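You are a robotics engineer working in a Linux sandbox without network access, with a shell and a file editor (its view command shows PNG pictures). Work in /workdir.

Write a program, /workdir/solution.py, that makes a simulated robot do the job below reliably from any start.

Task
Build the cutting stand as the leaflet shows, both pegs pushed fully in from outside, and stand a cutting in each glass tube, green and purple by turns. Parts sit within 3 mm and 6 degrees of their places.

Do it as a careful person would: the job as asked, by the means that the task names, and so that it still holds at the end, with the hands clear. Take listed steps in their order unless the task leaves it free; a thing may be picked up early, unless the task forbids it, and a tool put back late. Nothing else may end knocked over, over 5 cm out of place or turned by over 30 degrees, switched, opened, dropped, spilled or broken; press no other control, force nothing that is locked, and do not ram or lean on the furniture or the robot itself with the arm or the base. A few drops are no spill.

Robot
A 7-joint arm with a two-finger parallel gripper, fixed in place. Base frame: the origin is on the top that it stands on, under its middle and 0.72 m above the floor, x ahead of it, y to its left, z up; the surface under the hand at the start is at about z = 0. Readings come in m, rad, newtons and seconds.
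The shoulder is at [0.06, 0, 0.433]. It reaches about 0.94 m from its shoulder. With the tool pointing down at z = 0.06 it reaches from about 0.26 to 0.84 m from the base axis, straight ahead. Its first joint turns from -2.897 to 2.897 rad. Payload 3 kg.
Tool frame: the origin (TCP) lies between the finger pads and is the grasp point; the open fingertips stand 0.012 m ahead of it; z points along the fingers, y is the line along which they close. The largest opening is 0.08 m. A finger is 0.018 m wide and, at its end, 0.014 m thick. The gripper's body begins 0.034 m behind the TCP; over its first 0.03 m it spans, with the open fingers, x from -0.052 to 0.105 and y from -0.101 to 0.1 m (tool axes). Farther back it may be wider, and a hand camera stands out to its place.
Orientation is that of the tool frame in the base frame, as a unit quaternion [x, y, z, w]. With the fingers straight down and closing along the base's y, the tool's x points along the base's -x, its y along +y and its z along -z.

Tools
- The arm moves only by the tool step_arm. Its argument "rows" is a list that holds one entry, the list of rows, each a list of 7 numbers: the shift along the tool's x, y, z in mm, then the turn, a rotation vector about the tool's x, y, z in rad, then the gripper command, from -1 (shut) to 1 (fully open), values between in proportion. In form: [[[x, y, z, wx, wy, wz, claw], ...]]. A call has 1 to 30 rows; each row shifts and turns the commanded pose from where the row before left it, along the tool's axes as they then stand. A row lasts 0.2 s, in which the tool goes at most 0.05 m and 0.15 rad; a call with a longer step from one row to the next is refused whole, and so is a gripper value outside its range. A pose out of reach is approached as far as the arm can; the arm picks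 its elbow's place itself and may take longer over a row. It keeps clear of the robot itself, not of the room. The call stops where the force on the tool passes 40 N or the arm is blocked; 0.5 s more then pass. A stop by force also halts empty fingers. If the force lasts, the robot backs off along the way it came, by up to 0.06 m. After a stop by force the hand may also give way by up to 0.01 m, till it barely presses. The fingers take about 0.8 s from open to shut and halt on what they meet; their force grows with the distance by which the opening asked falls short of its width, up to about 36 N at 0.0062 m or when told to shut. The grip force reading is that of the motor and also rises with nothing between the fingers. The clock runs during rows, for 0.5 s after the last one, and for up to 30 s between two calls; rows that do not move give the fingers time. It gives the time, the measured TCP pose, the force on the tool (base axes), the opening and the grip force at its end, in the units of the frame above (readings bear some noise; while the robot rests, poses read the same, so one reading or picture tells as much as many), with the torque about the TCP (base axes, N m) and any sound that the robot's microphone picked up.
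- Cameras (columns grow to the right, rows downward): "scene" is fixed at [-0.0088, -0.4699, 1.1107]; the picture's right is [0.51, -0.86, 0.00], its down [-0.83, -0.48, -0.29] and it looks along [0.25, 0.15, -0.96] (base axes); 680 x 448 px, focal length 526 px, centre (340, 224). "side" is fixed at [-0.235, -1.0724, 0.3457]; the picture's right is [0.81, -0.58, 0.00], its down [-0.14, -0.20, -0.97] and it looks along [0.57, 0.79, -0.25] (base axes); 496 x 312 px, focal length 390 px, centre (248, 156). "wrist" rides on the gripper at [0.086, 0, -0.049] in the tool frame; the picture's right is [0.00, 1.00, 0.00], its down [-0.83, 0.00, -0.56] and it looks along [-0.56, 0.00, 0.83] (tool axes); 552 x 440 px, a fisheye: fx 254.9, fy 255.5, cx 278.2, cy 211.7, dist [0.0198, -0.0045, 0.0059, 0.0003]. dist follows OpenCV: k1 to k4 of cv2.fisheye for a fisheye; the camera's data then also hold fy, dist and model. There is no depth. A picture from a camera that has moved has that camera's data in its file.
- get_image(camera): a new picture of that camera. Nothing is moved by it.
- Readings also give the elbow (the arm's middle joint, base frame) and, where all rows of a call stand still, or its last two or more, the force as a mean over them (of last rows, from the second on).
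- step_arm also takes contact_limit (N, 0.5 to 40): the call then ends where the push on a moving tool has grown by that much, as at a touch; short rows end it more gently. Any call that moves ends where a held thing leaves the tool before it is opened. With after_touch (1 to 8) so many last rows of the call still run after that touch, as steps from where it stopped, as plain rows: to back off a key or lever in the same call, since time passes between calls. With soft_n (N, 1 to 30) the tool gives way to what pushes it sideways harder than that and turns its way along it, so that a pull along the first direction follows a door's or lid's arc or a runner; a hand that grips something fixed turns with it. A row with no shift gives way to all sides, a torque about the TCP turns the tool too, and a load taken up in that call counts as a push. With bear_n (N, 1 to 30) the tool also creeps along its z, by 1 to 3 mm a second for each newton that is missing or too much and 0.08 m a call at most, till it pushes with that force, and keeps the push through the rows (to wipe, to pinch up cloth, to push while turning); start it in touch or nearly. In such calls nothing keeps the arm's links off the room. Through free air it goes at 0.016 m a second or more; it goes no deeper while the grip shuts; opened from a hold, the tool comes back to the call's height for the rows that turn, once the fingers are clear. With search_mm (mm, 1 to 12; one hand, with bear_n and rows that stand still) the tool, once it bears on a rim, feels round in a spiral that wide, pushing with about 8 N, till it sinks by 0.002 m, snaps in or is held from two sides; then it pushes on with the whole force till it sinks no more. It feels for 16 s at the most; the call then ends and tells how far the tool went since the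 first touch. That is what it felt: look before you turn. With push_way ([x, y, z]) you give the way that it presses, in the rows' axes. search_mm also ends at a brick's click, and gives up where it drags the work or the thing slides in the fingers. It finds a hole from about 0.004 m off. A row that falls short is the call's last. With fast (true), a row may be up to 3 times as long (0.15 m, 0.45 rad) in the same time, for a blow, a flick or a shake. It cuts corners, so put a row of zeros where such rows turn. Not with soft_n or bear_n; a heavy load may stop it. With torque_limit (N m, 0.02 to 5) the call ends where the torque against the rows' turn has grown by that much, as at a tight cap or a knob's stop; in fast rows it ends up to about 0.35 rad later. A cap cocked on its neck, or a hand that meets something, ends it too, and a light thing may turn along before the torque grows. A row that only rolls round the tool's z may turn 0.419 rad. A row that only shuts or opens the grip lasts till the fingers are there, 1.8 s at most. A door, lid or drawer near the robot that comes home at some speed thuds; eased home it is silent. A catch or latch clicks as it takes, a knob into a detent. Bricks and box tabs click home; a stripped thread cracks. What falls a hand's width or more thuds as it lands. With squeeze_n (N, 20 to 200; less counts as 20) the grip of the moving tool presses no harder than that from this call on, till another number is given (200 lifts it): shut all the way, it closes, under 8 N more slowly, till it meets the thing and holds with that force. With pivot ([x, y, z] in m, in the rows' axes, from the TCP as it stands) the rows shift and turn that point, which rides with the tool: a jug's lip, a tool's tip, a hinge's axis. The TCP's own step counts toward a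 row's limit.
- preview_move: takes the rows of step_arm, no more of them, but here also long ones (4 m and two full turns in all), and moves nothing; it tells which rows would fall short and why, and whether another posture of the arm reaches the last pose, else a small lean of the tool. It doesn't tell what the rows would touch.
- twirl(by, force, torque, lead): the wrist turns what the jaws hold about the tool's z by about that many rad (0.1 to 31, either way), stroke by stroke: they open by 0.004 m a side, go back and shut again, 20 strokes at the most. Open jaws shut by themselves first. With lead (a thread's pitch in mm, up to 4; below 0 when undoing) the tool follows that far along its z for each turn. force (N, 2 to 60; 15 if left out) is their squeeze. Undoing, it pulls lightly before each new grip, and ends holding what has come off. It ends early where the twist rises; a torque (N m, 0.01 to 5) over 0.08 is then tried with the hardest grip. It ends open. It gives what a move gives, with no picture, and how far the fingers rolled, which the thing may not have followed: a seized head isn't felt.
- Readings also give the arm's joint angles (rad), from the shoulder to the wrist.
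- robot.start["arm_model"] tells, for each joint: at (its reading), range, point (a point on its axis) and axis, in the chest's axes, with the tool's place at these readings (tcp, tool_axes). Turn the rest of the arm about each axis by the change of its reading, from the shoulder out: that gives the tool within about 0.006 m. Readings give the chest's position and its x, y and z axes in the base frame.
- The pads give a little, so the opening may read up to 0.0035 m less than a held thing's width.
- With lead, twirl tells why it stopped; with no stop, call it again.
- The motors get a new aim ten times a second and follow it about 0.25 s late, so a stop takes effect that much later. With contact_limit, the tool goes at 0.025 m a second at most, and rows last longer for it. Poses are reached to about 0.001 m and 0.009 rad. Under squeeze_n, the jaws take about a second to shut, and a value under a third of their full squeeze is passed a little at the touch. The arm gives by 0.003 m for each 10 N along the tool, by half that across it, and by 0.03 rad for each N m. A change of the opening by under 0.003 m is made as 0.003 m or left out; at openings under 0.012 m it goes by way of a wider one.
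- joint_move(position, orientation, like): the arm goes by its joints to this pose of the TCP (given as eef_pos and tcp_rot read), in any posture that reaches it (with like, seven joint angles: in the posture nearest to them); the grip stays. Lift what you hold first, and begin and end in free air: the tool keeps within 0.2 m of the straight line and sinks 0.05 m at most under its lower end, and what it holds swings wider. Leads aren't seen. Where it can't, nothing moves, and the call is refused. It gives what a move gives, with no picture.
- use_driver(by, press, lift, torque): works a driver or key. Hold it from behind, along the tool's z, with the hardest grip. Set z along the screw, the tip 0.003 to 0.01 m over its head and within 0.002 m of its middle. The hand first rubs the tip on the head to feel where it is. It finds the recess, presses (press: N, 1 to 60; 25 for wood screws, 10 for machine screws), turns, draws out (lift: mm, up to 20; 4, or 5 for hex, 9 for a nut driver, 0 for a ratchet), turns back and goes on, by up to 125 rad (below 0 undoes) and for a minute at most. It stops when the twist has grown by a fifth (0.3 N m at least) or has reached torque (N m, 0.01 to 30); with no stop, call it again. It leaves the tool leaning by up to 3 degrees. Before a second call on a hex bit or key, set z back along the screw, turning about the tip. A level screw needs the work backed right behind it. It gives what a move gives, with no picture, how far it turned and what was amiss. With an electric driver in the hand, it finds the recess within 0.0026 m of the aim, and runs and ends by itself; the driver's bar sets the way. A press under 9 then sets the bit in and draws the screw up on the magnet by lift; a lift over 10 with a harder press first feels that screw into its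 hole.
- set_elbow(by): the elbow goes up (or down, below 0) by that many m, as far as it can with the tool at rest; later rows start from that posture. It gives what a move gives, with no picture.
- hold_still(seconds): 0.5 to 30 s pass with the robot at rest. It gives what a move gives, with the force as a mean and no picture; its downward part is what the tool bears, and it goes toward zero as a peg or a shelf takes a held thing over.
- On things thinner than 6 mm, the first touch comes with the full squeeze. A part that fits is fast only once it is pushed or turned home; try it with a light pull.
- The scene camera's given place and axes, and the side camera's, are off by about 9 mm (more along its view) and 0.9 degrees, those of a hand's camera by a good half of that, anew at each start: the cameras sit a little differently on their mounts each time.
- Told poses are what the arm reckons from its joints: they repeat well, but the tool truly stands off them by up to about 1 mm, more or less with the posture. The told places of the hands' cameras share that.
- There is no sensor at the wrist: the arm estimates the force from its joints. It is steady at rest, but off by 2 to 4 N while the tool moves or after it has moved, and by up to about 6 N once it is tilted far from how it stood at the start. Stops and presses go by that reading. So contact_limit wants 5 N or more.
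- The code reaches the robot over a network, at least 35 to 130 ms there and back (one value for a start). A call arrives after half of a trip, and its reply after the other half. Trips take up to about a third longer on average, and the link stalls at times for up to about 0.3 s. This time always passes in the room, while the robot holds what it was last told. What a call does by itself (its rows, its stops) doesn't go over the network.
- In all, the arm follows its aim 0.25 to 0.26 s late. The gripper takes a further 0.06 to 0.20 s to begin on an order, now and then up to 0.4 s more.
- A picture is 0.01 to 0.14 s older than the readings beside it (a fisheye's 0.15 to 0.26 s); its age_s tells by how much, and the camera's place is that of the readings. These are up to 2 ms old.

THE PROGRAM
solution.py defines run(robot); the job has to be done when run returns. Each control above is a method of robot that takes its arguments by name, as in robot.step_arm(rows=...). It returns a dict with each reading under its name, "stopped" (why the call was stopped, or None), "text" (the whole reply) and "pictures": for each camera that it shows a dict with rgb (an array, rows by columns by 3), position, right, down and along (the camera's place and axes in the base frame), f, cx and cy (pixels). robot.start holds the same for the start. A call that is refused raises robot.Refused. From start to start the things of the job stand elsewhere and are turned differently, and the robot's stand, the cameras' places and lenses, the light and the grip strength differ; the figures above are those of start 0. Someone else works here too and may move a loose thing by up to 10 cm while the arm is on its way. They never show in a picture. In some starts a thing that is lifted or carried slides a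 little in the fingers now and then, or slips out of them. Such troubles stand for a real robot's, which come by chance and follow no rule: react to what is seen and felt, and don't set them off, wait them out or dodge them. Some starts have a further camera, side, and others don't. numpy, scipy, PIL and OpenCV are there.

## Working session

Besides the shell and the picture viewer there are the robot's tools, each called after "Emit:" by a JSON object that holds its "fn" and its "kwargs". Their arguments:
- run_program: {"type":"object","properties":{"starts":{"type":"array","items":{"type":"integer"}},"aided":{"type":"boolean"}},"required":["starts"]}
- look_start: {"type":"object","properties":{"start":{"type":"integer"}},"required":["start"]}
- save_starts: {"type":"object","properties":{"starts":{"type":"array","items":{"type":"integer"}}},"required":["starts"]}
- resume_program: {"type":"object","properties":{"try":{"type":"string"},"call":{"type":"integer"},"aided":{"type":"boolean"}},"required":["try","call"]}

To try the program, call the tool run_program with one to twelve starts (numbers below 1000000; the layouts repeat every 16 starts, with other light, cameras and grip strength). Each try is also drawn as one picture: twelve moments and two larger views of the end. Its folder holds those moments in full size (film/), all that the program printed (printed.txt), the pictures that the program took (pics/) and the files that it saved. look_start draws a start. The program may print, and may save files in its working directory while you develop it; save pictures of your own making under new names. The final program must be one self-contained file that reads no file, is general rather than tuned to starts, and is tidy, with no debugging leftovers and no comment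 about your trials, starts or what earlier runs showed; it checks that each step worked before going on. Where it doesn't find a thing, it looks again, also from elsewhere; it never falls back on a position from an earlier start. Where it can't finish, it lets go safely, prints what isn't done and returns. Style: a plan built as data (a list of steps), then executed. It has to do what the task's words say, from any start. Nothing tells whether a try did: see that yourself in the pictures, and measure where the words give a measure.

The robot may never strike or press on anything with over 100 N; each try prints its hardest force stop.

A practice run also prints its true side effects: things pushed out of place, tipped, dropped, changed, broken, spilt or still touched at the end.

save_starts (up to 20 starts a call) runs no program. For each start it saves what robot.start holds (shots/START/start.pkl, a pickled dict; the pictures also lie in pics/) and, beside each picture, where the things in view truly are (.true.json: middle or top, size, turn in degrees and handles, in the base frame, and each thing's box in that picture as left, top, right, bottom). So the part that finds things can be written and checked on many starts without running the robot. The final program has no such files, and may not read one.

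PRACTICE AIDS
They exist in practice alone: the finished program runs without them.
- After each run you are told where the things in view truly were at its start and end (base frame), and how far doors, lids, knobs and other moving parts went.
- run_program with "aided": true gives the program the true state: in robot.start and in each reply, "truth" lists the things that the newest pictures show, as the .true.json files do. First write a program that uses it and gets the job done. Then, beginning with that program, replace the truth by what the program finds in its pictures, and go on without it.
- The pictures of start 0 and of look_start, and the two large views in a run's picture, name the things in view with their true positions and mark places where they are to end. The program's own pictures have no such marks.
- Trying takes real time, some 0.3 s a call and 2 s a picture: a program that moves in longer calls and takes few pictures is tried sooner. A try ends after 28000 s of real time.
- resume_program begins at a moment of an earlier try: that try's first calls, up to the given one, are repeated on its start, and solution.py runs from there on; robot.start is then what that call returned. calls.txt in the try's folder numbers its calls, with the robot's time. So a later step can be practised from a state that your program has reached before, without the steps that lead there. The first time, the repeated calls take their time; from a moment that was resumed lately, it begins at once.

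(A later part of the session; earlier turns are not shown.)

```bash
cd /workdir && cat src/50_grips.py src/55_plan.py
```

```text
# ---------------------------------------------------------------- grips

# T is the tool's pose in the part's axes; the fingers come at the part with this opening and close to this width.
Grip = collections.namedtuple("Grip", "T width opening cost")
TIPS = {"end": [(0, 0, -TENON)], "rail": [(-END_AT, 0, -5), (END_AT, 0, -5)], "peg": [(24, 0, 0)],
        "tube": [(0, 0, 0)], "cutting": [(0, 0, 0)]}    # the points that go in first


def grips_at(point, closing, tilt, width, cost, spare=14):
    """The two grips, one each way round, that point down the part's z and then lean about the closing direction."""
    T = frame(np.array(point) * MM, -EZ, np.cross(closing, -EZ)) @ pose(turn=tilt * DEG * EY)
    return [Grip(T @ turned(turn), width * MM, (width + spare) * MM, cost) for turn in (0, np.pi)]


def fingertip(tilt):
    """How far the fingers' lowest corner lies under the TCP, in mm, when the tool leans by so many degrees."""
    return 12 * np.cos(tilt * DEG) + 9.5 * np.abs(np.sin(tilt * DEG))


def poor_sight(kind, grip):
    """A cost for a grip with which the hand's camera sees the part's tips badly."""
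    camera, tips = grip.T @ CAMERA, np.array(TIPS[kind]) * MM
    if kind == "rail":
        slots = carry(inv(camera), tips)
        return 1.2 * (np.abs(np.arctan2(slots[:, 1], slots[:, 2]) / DEG + 12).min() > 27)
    return (max(26 - np.arccos(unit(camera[:3, 3] - tips[0])[2]) / DEG, 0) / 12) ** 2


@functools.lru_cache(None)
def grips(kind):
    """All the grips that are worth trying on a kind of part."""
    found = []
    if kind == "end":
        for tilt in steps(90, 15):
            found += grips_at((0, 0, 86), EX, tilt, 11.8, 0, 16)
            for x in steps(10, 2.5) if tilt else [0]:
                found += grips_at((x, 0, 88), EY, tilt, 28, 1 + abs(x) / 10)
    elif kind == "rail":
        for x, tilt, above in itertools.product(steps(96, 8), steps(50, 10), (-8.5, -3.5)):
            found += grips_at((x, 0, above + fingertip(tilt)), EY, tilt, 56, (x / 45) ** 2 + 1.5 * (above > -5), 12)
    elif kind == "base":        # a finger in each of two cups
        return [grip for x in (-20, 20, -60, 60) for grip in grips_at((x, 0, 8), EX, 0, 20, abs(x) / 20, 6)]
    elif kind == "tray":        # across the ends' holder
        return [grip for x, tilt in itertools.product(range(-15, 106, 15), steps(30, 15))
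                for grip in grips_at((x, -90.2, 13 + fingertip(tilt)), EY, tilt, 39.5, abs(x) / 60 + abs(tilt) / 30)]
    elif kind == "peg":
        for tilt, back in itertools.product(steps(60, 15), (0, 3)):
            x = -2 - back - fingertip(90 - abs(tilt)) * (tilt <= 0) - 12 * (tilt > 0)
            found += grips_at((x, 0, fingertip(tilt) - 5.2), EY, tilt, 14, 0.1 * back, 12)
        for tilt in steps(75, 15):
            found += grips_at((4, 0, fingertip(tilt) - 5.2), EX, tilt, 39.5, 1, 12)
        return [grip._replace(T=pose(turn=quarter * np.pi / 2 * EX) @ grip.T) for quarter in range(4) for grip in found]
    else:
        for yaw, tilt in itertools.product(range(0, 180, 15), steps(90, 15)):
            found += grips_at((0, 0, TUBE_LENGTH - 13), heading(yaw * DEG), tilt, 2 * TUBE_RADIUS, 0)
    found = [grip._replace(cost=grip.cost + poor_sight(kind, grip)) for grip in found]
    if kind == "rail":
        found += [grip._replace(T=pose(turn=np.pi * EX) @ grip.T) for grip in found]
    return found


def skewed_grips(kind):
    """Grips that are set a little askew and open less widely, for a part in a tight spot."""
    usual, draw = grips(kind), np.random.default_rng(0)
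    offsets = draw.uniform(-1, 1, (8000, 6)) * spread([2, 3, 1.5], [15, 7, 15]) - spread([0, 0, 1.5], 0)
    spares = draw.choice([0.006, 0.01], len(offsets))
    return [Grip(grip.T @ change, grip.width, grip.width + spare, grip.cost + 3 * np.linalg.norm(change - np.eye(4)))
            for grip, change, spare in zip(itertools.cycle(usual), pose(offsets[:, :3], offsets[:, 3:]), spares)]


def stem_tools(cutting, ways):
    """Poses of the tool in a cutting's axes. Each way gives, in mm and degrees: the height on the stem, the roll round
    it from straight above, the tilt towards the leaves, the skew, how far the fingers reach under the stem, and a turn.
    """
    height, roll, tilt, skew, under, turn = np.asarray(ways, float).T
    down = frame((0, 0, 0), EZ, 0.01 * EX - cutting.at()[2, :3])
    x = -6 * np.clip(tilt / 15, -1, 1)
    z = (fingertip(tilt) - under + x * np.sin(tilt * DEG)) / np.cos(tilt * DEG)
    return (down @ pose(np.outer(height * MM, EZ), np.outer(roll * DEG, EZ)) @ frame((0, 0, 0), EX, EZ)
            @ turned(skew * DEG) @ pose(turn=np.outer(tilt * DEG, EY)) @ pose(-MM * np.column_stack([x, 0 * x, z]))
            @ turned(np.pi * (turn > 0)))


def stem_grips(cutting):
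    """Firm grips on a cutting's stem, with which it can be stood in a tube."""
    lying = abs(cutting.at()[2, 2]) < 0.7
    ways = np.array(list(itertools.product((116, 106, 94, 80), steps(16, 4) if lying else range(0, 360, 15),
                                           range(-60, 16, 15), [0], (4.5, 7, 10) if lying else [10], (0, 1))))
    costs = (116 - ways[:, 0]) / 30 + lying * np.abs(ways[:, 1]) / 20 + 0.12 * (10 - ways[:, 4])
    tools = stem_tools(cutting, ways)
    costs += 1.5 * ((tools @ CAMERA)[:, 2, 3] > LEAF_AT * MM)       # the leaves would hide the stem from the camera
    return [Grip(T, 2 * STEM_RADIUS * MM, 0.016, cost) for T, cost in zip(tools, costs)]


def scant_grips(cutting, room):
    """The grips that find the most room on a cutting in a tight spot; they only serve to move it elsewhere."""
    draw, found = np.random.default_rng(0), []
    for skew, opening in ((6, 0.014), (28, 0.024)):
        hand, own = hand_shape(opening), Room([cutting])
        high = np.array([124, 35, 60, skew, 6, 1])
        low = np.array([6, -35, -60, -skew, 2, -1])
        ways = draw.uniform(low, high, (4000, 6))
        for scale in 0.1 * 0.65 ** np.arange(6):
            tools = cutting.at() @ stem_tools(cutting, ways)
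            gaps = np.minimum((room.gaps(tools, hand, 0.012) - room.least.clip(-0.004)).min(1), own.gap(tools, hand) + 0.004)
            gaps = np.minimum(gaps, 0.3 * spare_reach(tools) - 0.002).clip(None, 0.004) + 0.3 * MM * ways[:, 4]
            best = ways[np.argsort(-gaps)[:50]]
            costs = 3 + skew / 20 - best[:, 4] / 3
            found += [Grip(T, 2 * STEM_RADIUS * MM, opening, cost) for T, cost in zip(stem_tools(cutting, best), costs)]
            ways = np.clip(np.repeat(best, 12, 0) + scale * (high - low) * draw.normal(size=(600, 6)), low, high)
    return found


def pinched(kind, T, grip):
    """The pose in the tool's axes that a part at T takes as the pads close on it."""
    across = T[1, :3]
    if kind in ("tube", "cutting"):
        normal = T[:3, :3] @ unit(across * [1, 1, 0])
    else:
        normal = T[:3, :3] @ np.round(across)
    T = pose(turn=np.cross(normal, EY)) @ T
    return moved(T, -EY * carry(T, np.zeros(3) if kind == "cutting" else grip.T[:3, 3]))


# ---------------------------------------------------------------- ways to take a part and to put it

Take = collections.namedtuple("Take", "part grip approach lift q cost")
Put = collections.namedtuple("Put", "goal way retreat q cost")
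Slide = collections.namedtuple("Slide", "grip goal q cost")
Seat = collections.namedtuple("Seat", "goals way")      # goals(grip) gives the part's poses and their costs


def shifted(T, shifts):
    return [moved(T, shift) for shift in shifts]


class Planner:
    """Finds how a part can be taken from where it is and put at a seat, with the bench as it stands."""

    def __init__(self, bench, part):
        self.bench, self.part = bench, part
        self.room = bench.room([part])
        self.outside = bench.room([part] + bench.group(bench.base) + [bench.board] * (part.kind == "tube"))
        self.brush = (4 if part.kind == "cutting" else 1) * MM      # how far the part's blocks may be cut into

    def hand_tightness(self, tools, options):
        """For tool poses, each with its grip, how tight it is for the open hand, and how far from upright."""
        cost = np.where(spare_reach(tools) > 0, 0.6 * np.arccos(-tools[:, 2, 2].clip(-1, 1)) ** 2, np.inf)
        openings = np.array([grip.opening for grip in options])
        for opening in np.unique(openings):
            some = (openings == opening) & np.isfinite(cost)
            cost[some] += self.room.tightness(tools[some], hand_shape(opening))
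        return cost

    def lifts(self):
        """Ways, as shifts, by which the part itself gets free: straight up, or a little up, aside and up."""
        T, shape = self.part.at(), self.part.shape
        resting = self.room.gaps(T[None], shape)[0].clip(None, 0) - 1.5 * self.brush

        def rise(shift, heights, clear):
            return next((shift + h * EZ for h in heights if self.room.gap(moved(T, shift + h * EZ)[None], shape)[0] > clear),
                        shift + heights[-1] * EZ)

        free = rise(0 * EZ, (0.012, 0.026, 0.048), 0.003)
        ways = [[free]] + [[free, free + far * heading(yaw_of(T) + angle * DEG)]
                           for far in (0.03, 0.06, 0.11) for angle in range(0, 360, 45)]
        found = []
        for way in ways:
            way = way + [rise(way[-1], (0.05, 0.075, 0.1, 0.13), SWING_MARGIN)]
            poses = line_up(shifted(T, [0 * EZ] + way), 0.006)
            cost = self.room.tightness(poses, shape, resting).max() + self.room.tightness(poses[-1:], shape)[0]
            found.append((cost + (len(way) > 2) * (1 + 5 * np.linalg.norm(way[1][:2])), way))
        return sorted((entry for entry in found if np.isfinite(entry[0])), key=lambda entry: entry[0])

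    def ways_out(self, tool, hand, T, more=()):
        """The ways, as shifts, by which the open hand gets clear of the part at T, each with its cost."""
        own, back = Room([Body("own", self.part.shape, T)]), -tool[:3, 2]
        for way in ([0.06 * back], [0.06 * EZ], [0.025 * back, 0.025 * back + 0.06 * EZ], *more):
            poses = line_up(shifted(tool, [0 * EZ] + way), 0.006)
            cost, gaps = self.room.tightness(poses, hand)[2:].max(), own.gap(poses, hand)
            if np.isfinite(cost) and gaps.min() > min(gaps[0], 0) - self.brush and self.room.gap(poses[-1:], hand)[0] > 0.005:
                yield cost, way

    def take(self, grip, lifts):
        """How to come at the part with a grip and to lift it; None where that can't be done."""
        tool, hand = self.part.at() @ grip.T, hand_shape(grip.opening)
        for extra, lift in lifts:
            tight = self.room.tightness(line_up(shifted(tool, [0 * EZ] + lift), 0.008), hand_shape(grip.width))
            if np.isfinite(tight.max()):
                for cost, way in self.ways_out(tool, hand, self.part.at(), [lift]):
                    effort, q = self.room.posture_path(shifted(tool, way[::-1] + [0 * EZ] + lift), [(hand, np.eye(4))])
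                    if q is not None:
                        return Take(self.part, grip, way[::-1], lift, q[0], extra + tight[2:].max() + cost + effort)
                return None
        return None

    def put(self, grip, goal, way):
        """How to bring the part to a goal along a way of shifts, and to leave it there; None where that can't be done."""
        tool, shape = goal @ grip.T, self.part.shape
        loads = [(hand_shape(grip.width), np.eye(4)), (shape, inv(grip.T))]
        poses = line_up(shifted(tool, way + [0 * EZ]), 0.008)
        resting = self.outside.gaps(goal[None], shape)[0].clip(0) - 2 * MM
        tight = self.room.tightness(poses, loads[0][0]).max() + self.outside.tightness(poses @ loads[1][1], shape, resting).max()
        if np.isfinite(tight):
            for cost, retreat in self.ways_out(tool, hand_shape(grip.opening), goal):
                effort, q = self.room.posture_path(shifted(tool, way + [0 * EZ] + retreat), loads)
                return None if q is None else Put(goal, way, retreat, q[0], tight + cost + effort)
        return None

    def goals(self, options, seat):
        """Every pair of a grip and a goal at which the hand has room, as (cost, index of the grip, goal)."""
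        entries = [(cost, index, goal) for index, grip in enumerate(options) for goal, cost in zip(*seat.goals(grip))]
        costs, indices, goals = (np.array(column) for column in zip(*entries))
        tools = goals @ np.array([grip.T for grip in options])[indices]
        costs = costs + self.hand_tightness(tools, [options[index] for index in indices])
        return [entry for entry in zip(costs, indices, goals) if np.isfinite(entry[0])]

    def best_put(self, options, seat):
        """The best of these grips for putting the part at a seat, and how to do it; (None, None) if none will do."""
        grip, best = None, None
        for cost, index, goal in sorted(self.goals(options, seat), key=lambda entry: entry[0]):
            if best and cost > best.cost - 0.1:
                break
            put = self.put(options[index], goal, seat.way)
            if put and (not best or cost + put.cost < best.cost):
                grip, best = options[index], put._replace(cost=cost + put.cost)
        return grip, best

    def best_take(self, options, seat):
        """The best way to take the part such that it can then be put at the seat; None if there is none."""
        tools, lifts, own = self.part.at() @ np.array([grip.T for grip in options]), self.lifts(), Room([self.part])
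        costs = np.array([grip.cost for grip in options]) + self.hand_tightness(tools, options)
        for failed in self.bench.tried:
            costs += 2 * np.exp(-np.linalg.norm((tools - failed)[:, :3] * [2, 2, 2, 40], axis=(1, 2)))
        order = [index for index in np.argsort(costs)[:np.isfinite(costs).sum()]
                 if own.gap(tools[index, None], hand_shape(options[index].opening))[0] > MM - self.brush]
        takes, puts, best, tried = {}, {}, None, 0
        for batch in np.array_split(order, len(order) // 120 + 1) if order and lifts else ():
            if best:
                break
            pairs = [(costs[batch[k]] + cost, batch[k], goal) for cost, k, goal in self.goals([options[i] for i in batch], seat)]
            for cost, index, goal in sorted(pairs, key=lambda entry: entry[0]):
                if best and (cost > best.cost - 0.5 or tried > 60):
                    break
                key = np.round(goal @ options[index].T, 3).tobytes()
                if takes.get(index, True) is None or puts.get(key, True) is None:
                    continue
                tried += bool(best)
                if index not in takes:
                    takes[index] = self.take(options[index], lifts)
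                if takes[index] and key not in puts:
                    puts[key] = self.put(options[index], goal, seat.way)
                if takes[index] and puts[key] and (not best or cost + takes[index].cost + puts[key].cost < best.cost):
                    best = takes[index]._replace(cost=cost + takes[index].cost + puts[key].cost)
        return best

    def slide(self, options, goal):
        """The best way to slide the part over the table to a goal with one of these grips; None if there is none."""
        group, found = self.bench.group(self.part), []
        room, riders = self.bench.room(group), Room(group[1:] + [self.bench.table])
        for grip in options:
            hand, (start, end) = hand_shape(grip.opening), np.array([self.part.at(), goal]) @ grip.T
            corners = [moved(start, 0.06 * EZ), start, end, moved(end, 0.06 * EZ)]
            cost = grip.cost + room.tightness(line_up(corners), hand).max() + riders.tightness(start[None], hand)[0]
            effort, q = room.posture_path(corners, [(hand, np.eye(4))]) if np.isfinite(cost) else (np.inf, None)
            if q is not None:
                found.append(Slide(grip, goal, q[0], cost + effort))
        return min(found, key=lambda slide: slide.cost, default=None)

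    def elbow_room(self, origin, points):
        """A short slide that takes these points of the part (mm) away from the robot; None if they have room enough."""
        bench, T = self.bench, self.part.T
        goals = np.array([T] + [moved(origin @ turned(yaw * DEG), far * heading(way * DEG))
                                for far in (0.02, 0.042) for way in range(0, 360, 30) for yaw in steps(24, 6)])
        places = (np.array([[x, y, 0, 1000] for x, y in points]) * MM @ goals.transpose(0, 2, 1))[..., :3] * [1, 1, 0] + 0.09 * EZ
        tall = [body for body in bench.bodies if body.kind in ("tube", "leaflet", "cutting")]
        robot, others = (ball_gaps(places, np.zeros(len(points)), Room(bodies).blocks).min(2) for bodies in ([bench.mounting], tall))
        if robot[0].min() > 0.078:
            return None
        cost = (((0.125 - robot).clip(0) / 0.03) ** 2 + ((0.07 - others).clip(0) / 0.03) ** 2).sum(1)
        cost += np.linalg.norm((goals - T)[:, :3] * [0.5, 0.5, 0, 8], axis=(1, 2))
        room = bench.room(bench.group(self.part) + [bench.table])
        for index in np.argsort(cost)[:(cost < cost[0] - 1).sum()]:
            gaps = room.gap(line_up([T, goals[index]], 0.005, 0.03), self.part.shape)
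            slide = gaps.min() >= min(gaps[0], 0.01) and gaps[-1] > 0.01 and self.slide(grips(self.part.kind), goals[index])
            if slide:
                return slide
        return None

    def parking(self):
        """A seat on a free part of the table, or for a tube in its rack, from which the part can be taken anew."""
        bench, part = self.bench, self.part
        if part.kind == "tube":
            holes = [bench.board.T @ spot(x, 0, SHEET + 1, yaw) for x in RACK_HOLES for yaw in range(0, 360, 30)]
            return Seat(lambda grip: (holes, np.zeros(len(holes))), [0.125 * EZ])
        row = np.linspace(bench.tray.T[:3, 3], bench.board.T[:3, 3], 16)
        spots = (row[:, None] + np.outer(steps(0.24, 0.04), bench.board.T[:3, 1])).reshape(-1, 3) * [1, 1, 0]
        free = ball_gaps(spots[:, None] + 0.03 * EZ, np.zeros(1), bench.room([part, bench.table]).blocks).min((1, 2))
        cost = ((np.linalg.norm(spots, axis=1) - 0.52) / 0.15) ** 2 + ((0.17 - free).clip(0) / 0.03) ** 2
        up = part.at()[2, :3]
        if part.kind != "cutting":
            ups = [np.round(up / np.abs(up).max() / 1.999)]
        else:
            ups = np.array([unit(up * [1, 1, 0])] if abs(up[2]) < 0.7 else [EX, -EX, EY, -EY]) + 0.08 * EZ
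        goals, costs = [], []
        for up, index, yaw in itertools.product(ups, np.argsort(cost)[:4], np.arange(12) * 30 * DEG):
            T = turned(yaw) @ inv(frame((0, 0, 0), up, np.roll(up, 1)))
            middles, axes, half = placed(T[None], part.shape)
            lowest = (middles[:, 2] - (np.abs(axes[:, 2]) * half).sum(1)).min()
            for drop in np.array([1.2, 7, 14, 24]) * MM:
                goals.append(moved(T, spots[index] - middles[0] * [1, 1, 0] + (drop - lowest) * EZ))
                costs.append(cost[index] - 30 * lowest + 300 * drop + (part.kind == "cutting") * (1 + T[:3, 2] @ unit(spots[index])))
        return Seat(lambda grip: (goals, costs), [0.06 * EZ])
```

```bash
cd /workdir && cat src/70_bench.py
```

```text
# ---------------------------------------------------------------- what stands where

FLAT = spread([8, 8, 0.8], [0.25, 0.25, 4])     # a thing that lies on the table, its place roughly known
MOUNT_SPREAD = spread([5, 5, 9], 0.8)
GOOD_MATCH = 0.74
CUTTINGS = {"green": 3, "purple": 2}
BOARD_AREA = ((-190, 190), (-40, 300), 20)      # mm; where the cuttings are looked for first
# The ways in which a kind of part may rest on a level surface.
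RESTS = {"end": [spot(0, 0, TENON), spot(0, 0, 5.9) @ pose(turn=np.pi / 2 * EY)], "rail": [spot(0, 0, RAIL_THICK / 2)],
         "peg": [spot(0, 0, 6.9)], "tube": [np.eye(4), spot(0, 0, TUBE_RADIUS) @ pose(turn=np.pi / 2 * EY)]}


def in_axes(T, wide):
    """A spread, as seen from the axes T."""
    return np.sqrt(wide.reshape(2, 3) ** 2 @ T[:3, :3] ** 2).ravel()


def middle_of(body):
    return placed(body.at()[None], body.shape)[0].mean(0)


class Bench:
    """The things on the table as far as they are known, and ways to look at them and to get about among them."""

    def __init__(self, arm):
        self.arm = arm
        self.table, self.mounting = Body("table", table_shape()), Body("mounting", mounting_shape())
        self.bodies = [self.table, self.mounting]
        self.board, self.tray = Body("board", board_shape()), Body("tray", tray_shape())
        self.base, self.leaflet = Body("base", base_shape()), Body("leaflet", leaflet_shape())
        self.parts = [Body("lower rail", rail_shape(40.6), spot(0, 0, 20), self.tray, "rail"),
                      Body("top rail", rail_shape(28.8), spot(0, 87, 20), self.tray, "rail")]
        self.parts += [Body("end", end_shape(), spot(x, -90, 26, 90), self.tray) for x in (5, 85)]
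        self.parts += [Body("peg", peg_shape(), spot(x, -92.5, 15, 90), self.tray) for x in (-112, -67)]
        self.parts += [Body("tube", tube_shape(), spot(x, 0, SHEET), self.board) for x in RACK_HOLES]
        self.counter = Body("counter", counter_shape(), parent=self.board)
        self.rests = {self.board: np.eye(4), self.tray: np.eye(4), self.base: spot(0, 0, BASE_TOP), self.leaflet: LEAFLET_LEAN}
        self.sightings = []
        self.tried = []         # poses of the tool at which taking a part has failed
        self.haunts = {}        # for each lost thing, a block round the place where it may be

    def group(self, body):
        """A body with all that ride on it."""
        return [body] + [b for b in self.parts if b is not body and body in b.chain()]

    def held(self):
        return [body for body in self.bodies if body.parent is self.arm.hand]

    def room(self, without=()):
        return Room([body for body in self.bodies if body.parent is not self.arm.hand and body not in without])

    def loads(self):
        return [(self.arm.hand.shape, np.eye(4))] + [(body.shape, body.T) for body in self.held()]

    def air(self):
        """The room for quick moves: it also spares the places where lost things may be."""
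        return Room([body for body in self.bodies if body.parent is not self.arm.hand] + list(self.haunts.values()))

    def go(self, q):
        """Takes the arm to a posture through free air."""
        arm, barred = self.arm, []
        for _ in range(6):
            route = self.air().route(arm.q, q, self.loads(), barred)
            if route is None:
                break
            for stop, straight in route:
                start = arm.q
                if not (arm.glide([forward(stop)[0]], touch=12) if straight else arm.swing(stop)):
                    break
            else:
                return
            if arm.stopped:
                arm.glide([forward((arm.q + start) / 2)[0]], touch=15)
                raise Trouble("the arm met something on its way")
            barred.append(np.array([start, stop]))
        raise Trouble("no free way for the arm")

    def vantage(self, points, distance, taken=(), floor=0.0, steep=1.0, facing=None):
        """A posture from which the hand's camera sees these points, from another side than the views taken.

        floor is the tool's least height; facing is the normal of a plane that shouldn't be seen edge-on.
        """
        centre, lens = points.mean(0), self.arm.first["wrist"]
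        sides = [EZ] + [np.cos(up * DEG) * heading(round_ * DEG) + np.sin(up * DEG) * EZ
                        for up in (75, 60, 45, 30) for round_ in range(0, 360, 30)]
        options = list(itertools.product(sides, (1, 0.75, 1.35), np.arange(8) * 45 * DEG))
        side, scale, roll = (np.array(column) for column in zip(*options))
        cameras = np.array([frame(centre + s * k * distance, -s, np.cross(s, EX + 0.01 * EY)) for s, k, _ in options])
        tools = cameras @ turned(roll) @ inv(CAMERA)
        cost = 2 * np.abs(np.log(scale)) + steep * np.arccos(side[:, 2]) ** 2
        if facing is not None:
            cost += 5 * (np.abs(side @ facing) < 0.24)
        for view in taken:
            cost += 3 * np.exp((side @ unit(view.eye - centre) - 1) / 0.12) + 0.3 * tools[:, :3, 0] @ view.tool[:3, 0]
        room, loads = self.air(), self.loads()
        able = np.nonzero((spare_reach(tools) > 0) & (tools[:, 2, 3] > floor))[0]
        able = able[room.load_gap(tools[able], loads) > SWING_MARGIN]
        least, best = np.inf, None
        for index in able[np.argsort(cost[able])][:260]:
            if cost[index] > least:
                break
            total = cost[index] + 6 * (1 - lens.imagined(tools[index]).shows(points, self.bodies).mean())
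            if total < least:
                effort, path = room.posture_path([tools[index]], loads, self.arm.q)
                if total + 0.6 * effort < least:
                    least, best = total + 0.6 * effort, path[0]
        if best is None:
            raise Trouble("no place to look from")
        return best

    def look_at(self, points, distance, taken=(), floor=0.0, steep=1.0, facing=None):
        self.go(self.vantage(points, distance, taken, floor, steep, facing))
        return self.arm.look()

    @staticmethod
    def patch(T, x, y, z):
        """A grid of points in a body's axes, given by their ranges in mm."""
        return carry(T, np.array(list(itertools.product(np.linspace(*x, 5), np.linspace(*y, 4), [z]))) * MM)

    @staticmethod
    def outline(body):
        """Points on and just over a body."""
        corners = np.array(list(itertools.product((-1, 1), repeat=3)))
        points = np.concatenate([block[:3] + corners * (block[3:] + MM) for block in body.shape.blocks])
        if body.kind == "cutting":
            points = np.concatenate([SPINE[::2], LEAVES[::4]])
        return carry(body.at(), points)

    # ------------------------------------------------------------ the first survey

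    def spy(self, body, views, centre, reach, yaws, cell):
        """Looks for a large thing with its riders in each of the views, and notes where it shows in them."""
        members = [b for b in self.group(body) if b.kind not in ("peg", "tube", "cutting")]
        others = [b for b in self.bodies if b not in members]
        place, seen = body.T, False
        for view in views:
            best, sighting = GOOD_MATCH, None
            for T in [place] + [T for _, T in scan(members, [self.rests[body]], centre, reach, yaws, [view], cell, 3)]:
                if any(gap(T, b.T)[0] < 0.17 for b in (self.board, self.tray, self.base) if b in others):
                    continue
                body.T = T
                found = fit([view], [(body, T, spread(8, [1, 1, 4]))], others + members, (5, 3, 2))
                match = pooled({member: found[member] for member in members})
                quality = match.share * match.count / (match.count + 0.04 * len(body.shape.points) + 1)
                if quality > best:
                    points = thinned(np.concatenate([view.edges(b, others + members)[:, 2] for b in members]), 16)
                    best, place = quality, self.levelled(body)
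                    sighting = (view, body, carry(inv(body.T), points), view.project(points))
            if sighting:
                seen = True
                self.sightings.append(sighting)
        body.T = place
        return seen

    def levelled(self, body):
        """The pose in which a large thing would rest exactly."""
        T = turned(yaw_of(body.T)) @ self.rests[body]
        T[:2, 3] = body.T[:2, 3]
        return T

    def calibrate(self, views):
        """Sets the cameras' mounts and the large things' places so that they agree with the sightings and the views."""
        mounts = list(dict.fromkeys(view.mount for view, _, _, _ in self.sightings))
        large = {body: self.levelled(body) for body in self.rests}

        def misses(x):
            for mount, (shift, turn) in zip(mounts, x[3 * len(large):].reshape(-1, 2, 3) * MOUNT_SPREAD.reshape(2, 3)):
                mount.T = pose(shift, turn)
            for (body, T), (dx, dy, yaw) in zip(large.items(), 0.03 * x.reshape(-1, 3)):
                body.T = turned(yaw) @ T
                body.T[:3, 3] = T[:3, 3] + [dx, dy, 0]
            return np.concatenate([(view.project(carry(body.T, points)) - pixels).ravel()
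                                   for view, body, points, pixels in self.sightings] + [x])

        misses(least_squares(misses, np.zeros(3 * len(large) + 6 * len(mounts)), loss="soft_l1", max_nfev=40).x)
        free = [(b, self.levelled(b), spread(4, 1) if b is self.leaflet else FLAT) for b in large]
        return fit(views, free + [(mount, np.eye(4), MOUNT_SPREAD) for mount in mounts], self.bodies, (4, 3, 2, 2))

    def find_layout(self):
        """Finds the board, the tray, the base and the leaflet roughly, from high above."""
        arm, scene = self.arm, self.arm.first["scene"]
        middle = scene.on_level(scene.centre, 0)
        if arm.T[2, 3] < 0.35:
            arm.glide([moved(arm.T, (0.36 - arm.T[2, 3]) * EZ)], 0.1)
        ceiling = Body("unknown", Shape(opaque=False).solid([-2000, -2000, 0], [2000, 2000, 290]))
        ceiling.T = frame(SHOULDER * [1, 1, 0], EZ, middle - SHOULDER) @ spot(2130, 0, 0)
        self.bodies.append(ceiling)
        places = [middle + 0.25 * heading(angle * DEG) * (angle > 0) for angle in (0, 360, 120, 240, 60, 180, 300)]
        views, taken = [scene], []
        for place in places:
            taken.append(self.look_at(self.patch(pose(place), (-200, 200), (-200, 200), 0), 0.52, taken[-1:], 0.33, 3))
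            views = views[len(taken) > 1:] + [taken[-1], arm.look("scene")]
            for body in (self.board, self.tray, self.base):
                if body not in self.bodies and self.spy(body, views, middle, 0.65, np.arange(120) * 3 * DEG, 0.004):
                    self.bodies += self.group(body)
            if self.board in self.bodies and self.leaflet not in self.bodies:
                behind, yaws = carry(self.board.T, [-0.28, 0.25, 0]), yaw_of(self.board.T) + steps(24, 2) * DEG
                if self.spy(self.leaflet, views + taken[:-1], behind, 0.26, yaws, 0.004):
                    self.bodies.append(self.leaflet)
            missing = [body.name for body in self.rests if body not in self.bodies]
            if not missing:
                self.bodies[self.bodies.index(ceiling)] = self.counter
                return taken
            views = views[:1] if len(taken) == 1 else []
        raise Trouble("not found: " + ", ".join(missing))

    def survey(self):
        """Measures where everything stands, and with that how the cameras truly sit."""
        views = self.find_layout()
        tour = [(self.tray, ((-130, 130), (-110, 110), 25), 0.27, 2), (self.base, ((-135, 135), (-40, 40), 1), 0.26, 1),
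                (self.board, BOARD_AREA, 0.36, 4)]
        for body, area, distance, count in tour:
            taken, facing = [], body.T[:3, 1] if body is self.board else None
            for _ in range(count):
                taken.append(self.look_at(self.patch(body.T, *area), distance, taken, 0.2, 1, facing))
                self.spy(body, taken[-1:], body.T[:3, 3], 0.13, yaw_of(body.T) + steps(30, 1.5) * DEG, 0.002)
            views += taken
        self.calibrate(views + [self.arm.look("scene")])
        self.counter.ride(None)
        if self.base.T[:2, 0] @ self.base.T[:2, 3] < 0:
            self.base.T = self.base.T @ turned(np.pi)
        self.find_plants(views[-5:])

    def find_plants(self, views):
        """Finds the cuttings on and around the board, with further views if some don't show in these."""
        centre, racked = carry(self.board.T, [0, 0.13, 0.05]), [self.board.T @ spot(x, 115, SHEET) for x in RACK_HOLES]
        for colour, count in CUTTINGS.items():
            found = find_cuttings(colour, views, self.bodies, centre, 0.42, racked)
            for _ in range(3):
                if len(found) < count:
                    views = views + [self.look_at(self.patch(self.board.T, *BOARD_AREA), 0.4, views, 0.24, 0.5, self.board.T[:3, 1])]
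                    found = max(find_cuttings(colour, views, self.bodies, centre, 0.42, racked), found, key=len)
            for cutting in found[:count]:
                self.bodies.append(cutting)
                x, y, _ = carry(inv(self.board.T), middle_of(cutting))
                cutting.ride(self.board if max(abs(x), abs(y - 0.065)) < 0.13 else None)
            self.parts += found[:count] + [Body(f"{colour} cutting", cutting_shape(), self.board.T, None, "cutting", colour)
                                           for _ in range(count - len(found))]

    # ------------------------------------------------------------ things that have moved

    def suspect(self, body, stray):
        """Keeps quick moves away from where a thing may be: up to stray (mm) from its last place."""
        axes = turned(yaw_of(body.at()))
        points = carry(inv(axes), np.concatenate([self.outline(member) for member in self.group(body)])) / MM
        self.haunts[body] = Body("haunt", Shape().solid(points.min(0) - [stray, stray, 500], points.max(0) + [stray, stray, 0]), axes)

    def lose(self, body):
        """Notes that a thing isn't where it was thought to be."""
        if body.parent not in (self.tray, self.board):
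            body.ride(None)
        gone = self.group(body)
        self.bodies = [other for other in self.bodies if other not in gone]

    def twin(self, body):
        """Whether a body stands in the place of another one of its kind."""
        return any(other.kind == body.kind and other is not body and np.linalg.norm(middle_of(other) - middle_of(body)) < 0.012
                   for other in self.bodies)

    def spy_part(self, part, views, centre, reach):
        """Looks for a rigid part in the views; tells whether it was found."""
        last, bodies = part.T, self.bodies + [part]
        rests = [moved(rest, level * MM * EZ) for rest in RESTS[part.kind] for level in (0, SHEET, 15, BASE_TOP)]
        yaws = np.arange(0, 360, 3 if part.kind == "rail" else 7.5) * DEG
        best, place = GOOD_MATCH - 0.12, None
        for T in [last] + [T for _, T in scan([part], rests, centre, reach, yaws, views, reach / 90, 12)]:
            part.T = T
            match = fit(views, [(part, T, in_axes(T, spread([3, 3, 4], 5)))], bodies, (6, 4, 3, 2, 2))[part]
            quality = match.share * match.count / (match.count + 0.06 * len(part.shape.points) + 2)
            note("  candidate", part.name, round(quality, 2), match, show(part.T))  # dev
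            if quality > best and not self.twin(part):
                best, place = quality, part.T
        part.T = last if place is None else place
        return place is not None

    def spy_cutting(self, cutting, views, centre, reach):
        """Looks for a cutting in the views; tells whether it was found."""
        last = cutting.T
        for found in find_cuttings(cutting.colour, views, self.bodies, centre, reach + 0.09, [last]):
            cutting.T = found.T
            if not self.twin(cutting):
                return True
        cutting.T = last
        return False

    def locate(self, body):
        """Looks for a thing where it was last, and then farther and farther from there; tells whether it was found."""
        last = middle_of(body) * [1, 1, 0]
        areas = [(last, 0.15), (last, 0.3)] + [(last + 0.33 * heading(angle * DEG), 0.2) for angle in range(0, 360, 60)]
        for centre, reach in areas[:2] if body in self.rests else areas:
            views, area = [], self.patch(pose(centre), (-800 * reach, 800 * reach), (-800 * reach, 800 * reach), 20)
            with contextlib.suppress(Trouble):
                for _ in range(4 if body.kind == "cutting" else 2):
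                    views.append(self.look_at(area, 0.14 + 0.8 * reach, views, 0.2))
            if len(views) < 2:
                continue
            if body in self.rests:
                found = self.spy(body, views, centre, reach, yaw_of(body.T) + steps(88, 2) * DEG, 0.003)
            else:
                found = (self.spy_cutting if body.kind == "cutting" else self.spy_part)(body, views, centre, reach)
            note("search", body.name, found, show(body.T))  # dev
            if found:
                return True
        return False

    def moved_along(self, part):
        """Looks whether the tray or the board that a lost part was on has moved; if not, the part counts as loose."""
        carrier, place, last = part.parent, part.T, part.parent.T
        part.ride(None)
        self.suspect(carrier, 60)
        self.locate(carrier)
        del self.haunts[carrier]
        distance, angle = gap(last, carrier.T)
        if distance > 0.005 or angle > 2.5 * DEG:
            part.parent, part.T = carrier, place
        else:
            carrier.T = last
        return part.parent is not None

    def search(self, body):
        """Tries to find a lost thing again; tells whether it was found."""
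        found = body.parent and self.moved_along(body) or self.locate(body)
        if found:
            self.haunts.pop(body, None)
            self.bodies += self.group(body)
        return found
```

```bash
cd /workdir && cat src/75_work.py
```

```text
# ---------------------------------------------------------------- handling the parts

PLACED = spread([2, 2, 1.2], [0.25, 0.25, 1])           # the stand, as a close picture may show it
RESTING = spread([3, 3, 1], [0.7, 0.7, 4])              # a loose part, likewise
IN_HAND = spread([0.45, 0.3, 0.45], 0.35)               # a held part, in the tool's axes
PLAY = {"end": spread([0.4, 0.4, 0.2], [0.3, 0.6, 1]), "rail": spread([0.4, 0.4, 0.2], [0.5, 0.1, 0.15]),
        "peg": spread([2, 0.4, 0.4], [4, 2, 2]), "tube": spread([0.6, 0.6, 0.5], [0.5, 0.5, 1])}
# How things may have moved since the last look: a loose part, the stand, a part in the fingers.
NUDGES = mixes([steps(12, 2), steps(12, 2), 0], [0, 0, steps(8, 2)])
SHOVES = mixes([steps(20, 1), steps(5, 1), 0], [0, 0, steps(1.5, 0.5)])
SLIDES = mixes([steps(6, 1.5), 0, steps(6, 1.5)], [0, steps(12, 0.5), 0])
# Pushed along its length, the stand leans on its loose ends before it slides.
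LEANS = np.concatenate([shove @ (np.eye(4) + np.multiply.outer(steps(0.08, 0.01), np.outer([1, 0, 0, 0], [0, 0, 1, 0])))
                        for shove in mixes([steps(12, 1), steps(2, 1), 0], [0, 0, steps(0.5, 0.5)])])
SQUEEZE = {"tube": 25, "cutting": 20}                   # N; other parts get the full grip


class Handler:
    """Takes parts, keeps track of them in the hand and lets them go."""

    def __init__(self, bench):
        self.bench, self.arm, self.base = bench, bench.arm, bench.base
        self.homes = {}         # where each part on the stand belongs, in the base's axes
        self.part = None        # the part in the hand ...
        self.grip = None        # ... the grip on it ...
        self.anchor = None      # ... and where it should be in the tool's axes
        self.view = None        # the last picture of the stand ...
        self.stand = None       # ... and its pose in it, with its lean
        self.way_out = []       # poses of the tool that lead back to free air
        self.missed = []        # things to be searched for
        self.close_ups = {}     # the last close pictures of the cutting that is to be taken next

    def lose(self, body, why, stray=30):
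        """Notes that a thing has to be searched for, and gives the trouble that this is."""
        if body is self.part:
            self.part = None
        else:
            self.bench.suspect(body, stray)
        self.homes.pop(body, None)
        self.bench.lose(body)
        self.missed.append(body)
        return Trouble(f"the {body.name} {why}")

    def holding(self):
        return self.arm.squeeze > 5 and abs(self.arm.width + 0.001 - self.grip.width) < 0.0035

    def check_hold(self):
        if self.part and not self.holding():
            raise self.lose(self.part, "slipped out of the fingers")

    def glide(self, corners, touch=12):
        arrived = self.arm.glide(corners, touch=touch, rest=True)
        self.check_hold()
        return arrived

    def leave(self):
        """Takes the hand back to free air."""
        way, self.way_out = self.way_out, []
        for T in way:
            if not any(self.glide([T], touch) for touch in (10, 20)):
                raise Trouble("the hand is caught")

    # ------------------------------------------------------------ looking

    def recognise(self, part, views):
        """Measures where a loose part rests, and makes sure that the last of the views shows it there."""
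        T, bodies = part.at(), self.bench.bodies
        if part.kind == "cutting":
            fit_cutting(part, views, bodies, spread([2, 2, 3], [1.5, 1.5, 10]))
            match = cutting_match(part, views[-1:], bodies)
        else:
            upright = inv(pose(T[:3, 3])) @ T
            match, _ = track(part, part.T, in_axes(T, RESTING), inv(upright) @ NUDGES @ upright, views, bodies)
        note("recognise", part.name, match, show(inv(T) @ part.at()))  # dev
        if match.share < 0.5 or match.count < 4:
            part.put(T)
            raise self.lose(part, "isn't where it was", 60)

    def examine(self, part):
        """Measures a loose part closely, from two sides."""
        views = []
        for _ in range(2):
            views.append(self.bench.look_at(self.bench.outline(part), 0.2, views, steep=0.5))
        self.recognise(part, views)
        self.close_ups = {part: views}

    def measure_held(self, view):
        part, bodies, last = self.part, self.bench.bodies, self.part.T
        if part.kind == "cutting":
            part.T, views = self.anchor, [view, self.arm.look("scene")]
            pads = frame(self.grip.T[2, 3] * EZ, EZ, np.cross(part.T[1, :3], EZ))
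            wide = spread([1, 0.4, 2], [0.7, 2, 8])
            for widened in (wide, wide * [2, 1, 2, 1, 5, 2]):
                match = fit_cutting(part, views, bodies, widened, pads)
                if stem_shows(part, views, bodies, 1):
                    break
                part.T = self.anchor
            else:
                part.T = last
        elif len(view.edges(part, bodies)) < 8:
            return
        else:
            slides = inv(part.T) @ SLIDES @ part.T
            match, slid = track(part, self.anchor, in_axes(part.T, IN_HAND), slides, [view], bodies, doubt=0.27)
            if slid:
                self.anchor = part.T
        note("    held", round(match.share, 2), match.count, show(part.T @ self.grip.T))  # dev

    def measure(self):
        """Looks, and measures the part in the hand and the stand with what is on it. Tells whether the stand showed."""
        view, bench, base = self.arm.look(), self.bench, self.base
        self.check_hold()
        if self.part:
            self.measure_held(view)
        jumps = LEANS if self.part and self.part.kind == "peg" else SHOVES
        riders = [(body, home, PLAY[body.kind]) for body, home in self.homes.items() if body.kind in PLAY]
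        before = {body: body.T for body in bench.group(base)}
        match, jumped = track(base, bench.levelled(base), PLACED, jumps, [view], bench.bodies, riders)
        showed = match.share > 0.55 or match.count < 15
        if match.share <= 0.55:
            for body, T in before.items():
                body.T = T
        self.view, self.stand, (x, y, _, position) = view, base.T, base.T[:3].T
        base.T = frame(position, np.cross(x, y), x)
        note("    stand", round(match.share, 2), match.count, jumped, show(base.T), "lean", round(x @ self.stand[:3, 2] / DEG, 1))  # dev
        return showed

    def find_stand(self):
        """Makes sure that the stand is where it's thought to be, if need be by a look from elsewhere."""
        if not self.measure():
            last, q = self.base.T, self.arm.q
            trouble = self.lose(self.base, "has moved", 100)
            self.tidy_up()
            if self.base not in self.bench.bodies or gap(last, self.base.T)[0] > 0.005 or gap(last, self.base.T)[1] > 2 * DEG:
                raise trouble
            self.bench.go(q)
            self.measure()

    # ------------------------------------------------------------ taking and letting go

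    def come(self, q, opening):
        """Takes the empty hand to a posture, and sets its opening."""
        if opening < self.arm.opening:
            self.arm.jaws(opening)
        self.bench.go(q)
        if opening > self.arm.opening:
            self.arm.jaws(opening)

    def fetch(self, take):
        arm, part, grip = self.arm, take.part, take.grip
        planned = part.at() @ grip.T
        self.bench.tried.append(planned)
        self.come(take.q, grip.opening)
        self.recognise(part, self.close_ups.pop(part, []) + [arm.look()])
        tool = part.at() @ grip.T
        if part.kind in ("tube", "cutting"):
            tool = moved(planned, carry(part.at(), grip.T[2, 3] * EZ) - carry(planned @ inv(grip.T), grip.T[2, 3] * EZ))
        distance, angle = gap(planned, tool)
        if distance > 0.005 or angle > 6 * DEG:
            raise Trouble(f"the {part.name} has moved")
        self.way_out = shifted(tool, take.approach[::-1])
        self.glide(shifted(tool, take.approach + [0 * EZ]), 10)
        if gap(arm.T, tool)[0] > 0.003:
            raise self.lose(part, "couldn't be reached")
        arm.jaws(0, SQUEEZE.get(part.kind, 200))
        self.grip = grip
        note("width", arm.width, "squeeze", arm.squeeze, "off", show(inv(tool) @ arm.T))  # dev
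        if not self.holding():
            arm.jaws(grip.opening)
            raise self.lose(part, "wasn't caught")
        self.anchor = pinched(part.kind, inv(arm.T) @ part.at(), grip)
        self.part, part.parent, part.T = part, arm.hand, self.anchor
        self.way_out = shifted(arm.aim, take.lift)
        self.leave()
        self.bench.tried.pop()

    def drag(self, body, slide):
        """Slides a large thing over the table."""
        arm, bench, self.grip = self.arm, self.bench, slide.grip
        self.come(slide.q, slide.grip.opening)
        match, _ = track(body, bench.levelled(body), PLACED, NUDGES, [arm.look()], bench.bodies)
        note("drag", body.name, match, show(body.T), show(slide.goal))  # dev
        if match.share < 0.55:
            raise self.lose(body, "has moved", 100)
        tool = bench.levelled(body) @ slide.grip.T
        self.way_out = [moved(tool, 0.06 * EZ)]
        self.glide(self.way_out + [tool], 6)
        arm.jaws(0, 200)
        note("width", arm.width, "squeeze", arm.squeeze, "off", show(inv(tool) @ arm.T))  # dev
        if self.holding():
            start = arm.T
            self.glide([slide.goal @ inv(bench.levelled(body)) @ arm.aim], 15)
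            body.T = arm.T @ inv(start) @ body.T
        arm.jaws(slide.grip.opening)
        self.way_out = [moved(arm.aim, 0.06 * EZ)]
        self.lose(body, "was slid aside")

    def plan_put(self, seat):
        """How to put the held part at a seat; None if it can't be done with this grip."""
        return Planner(self.bench, self.part).best_put([self.grip._replace(T=inv(self.part.T))], seat)[1]

    def release(self, retreat, parent=None):
        part, self.part = self.part, None
        part.ride(parent)
        self.arm.jaws(self.grip.opening)
        self.way_out = shifted(self.arm.aim, retreat)

    def park(self):
        """Puts the held part down on the table."""
        part, put = self.part, self.plan_put(Planner(self.bench, self.part).parking())
        if put is None:
            raise Trouble(f"no place to put the {part.name} down")
        self.bench.go(put.q)
        self.check_hold()
        self.measure_held(self.arm.look())
        tool = put.goal @ inv(part.T)
        self.way_out = shifted(tool, put.way)
        self.glide(shifted(tool, put.way + [0 * EZ]), 7)
        if part.kind == "tube" and gap(self.arm.T, tool)[0] > 0.01:
            raise Trouble("the tube doesn't go back into its rack")
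        self.release(put.retreat)
        self.leave()
        self.lose(part, "was put down")

    def let_go(self):
        """Puts down what is still in the hand, if need be straight below, and takes the hand clear."""
        with contextlib.suppress(*self.arm.mishaps):
            self.leave()
            if self.part:
                self.park()
        if self.part:
            above = self.arm.aim
            self.arm.glide([moved(above, -above[2, 3] * EZ)], touch=7)
            self.release([])
            self.arm.glide([above], touch=12)

    def tidy_up(self):
        """Takes the hand to free air, and finds what has been lost."""
        self.check_hold()
        self.leave()
        while self.missed:
            self.bench.search(self.missed.pop())

    def choose(self, parts, seat):
        """The best take of one of these parts, and whether it leads to the seat or only to a better place to take it from."""
        for purpose in ("seat", "parking", "rescue"):
            takes = []
            for part in parts:
                planner = Planner(self.bench, part)
                if part.kind == "cutting":
                    options = scant_grips(part, planner.room) if purpose == "rescue" else stem_grips(part)
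                else:
                    options = skewed_grips(part.kind) if purpose == "rescue" else grips(part.kind)
                takes.append(planner.best_take(options, seat if purpose == "seat" else planner.parking()))
            if any(takes):
                return min(filter(None, takes), key=lambda take: take.cost), purpose == "seat"
        raise Trouble(f"no way to take the {parts[0].name}")

    def bring(self, name, seat):
        """Gets a part of this name into the hand, and gives the way to put it at the seat."""
        bench = self.bench
        for _ in range(6):
            self.tidy_up()
            if self.part:
                put = self.plan_put(seat) if self.part.name == name else None
                if put:
                    return put
                self.park()
                continue
            loose = [part for part in bench.parts if part.name == name and part not in self.homes]
            known = [part for part in loose if part in bench.bodies]
            if not known and not bench.search(loose[0]):
                raise Trouble(f"the {name} is nowhere to be seen")
            take, direct = self.choose(known or loose[:1], seat)
            note("take", take.part.name, direct, round(take.cost, 1), show(take.grip.T))  # dev
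            if take.part.kind == "cutting" and take.part not in self.close_ups:
                self.examine(take.part)
                continue
            self.fetch(take)
            if not direct:
                self.park()
        raise Trouble(f"the {name} can't be brought to its place")
```

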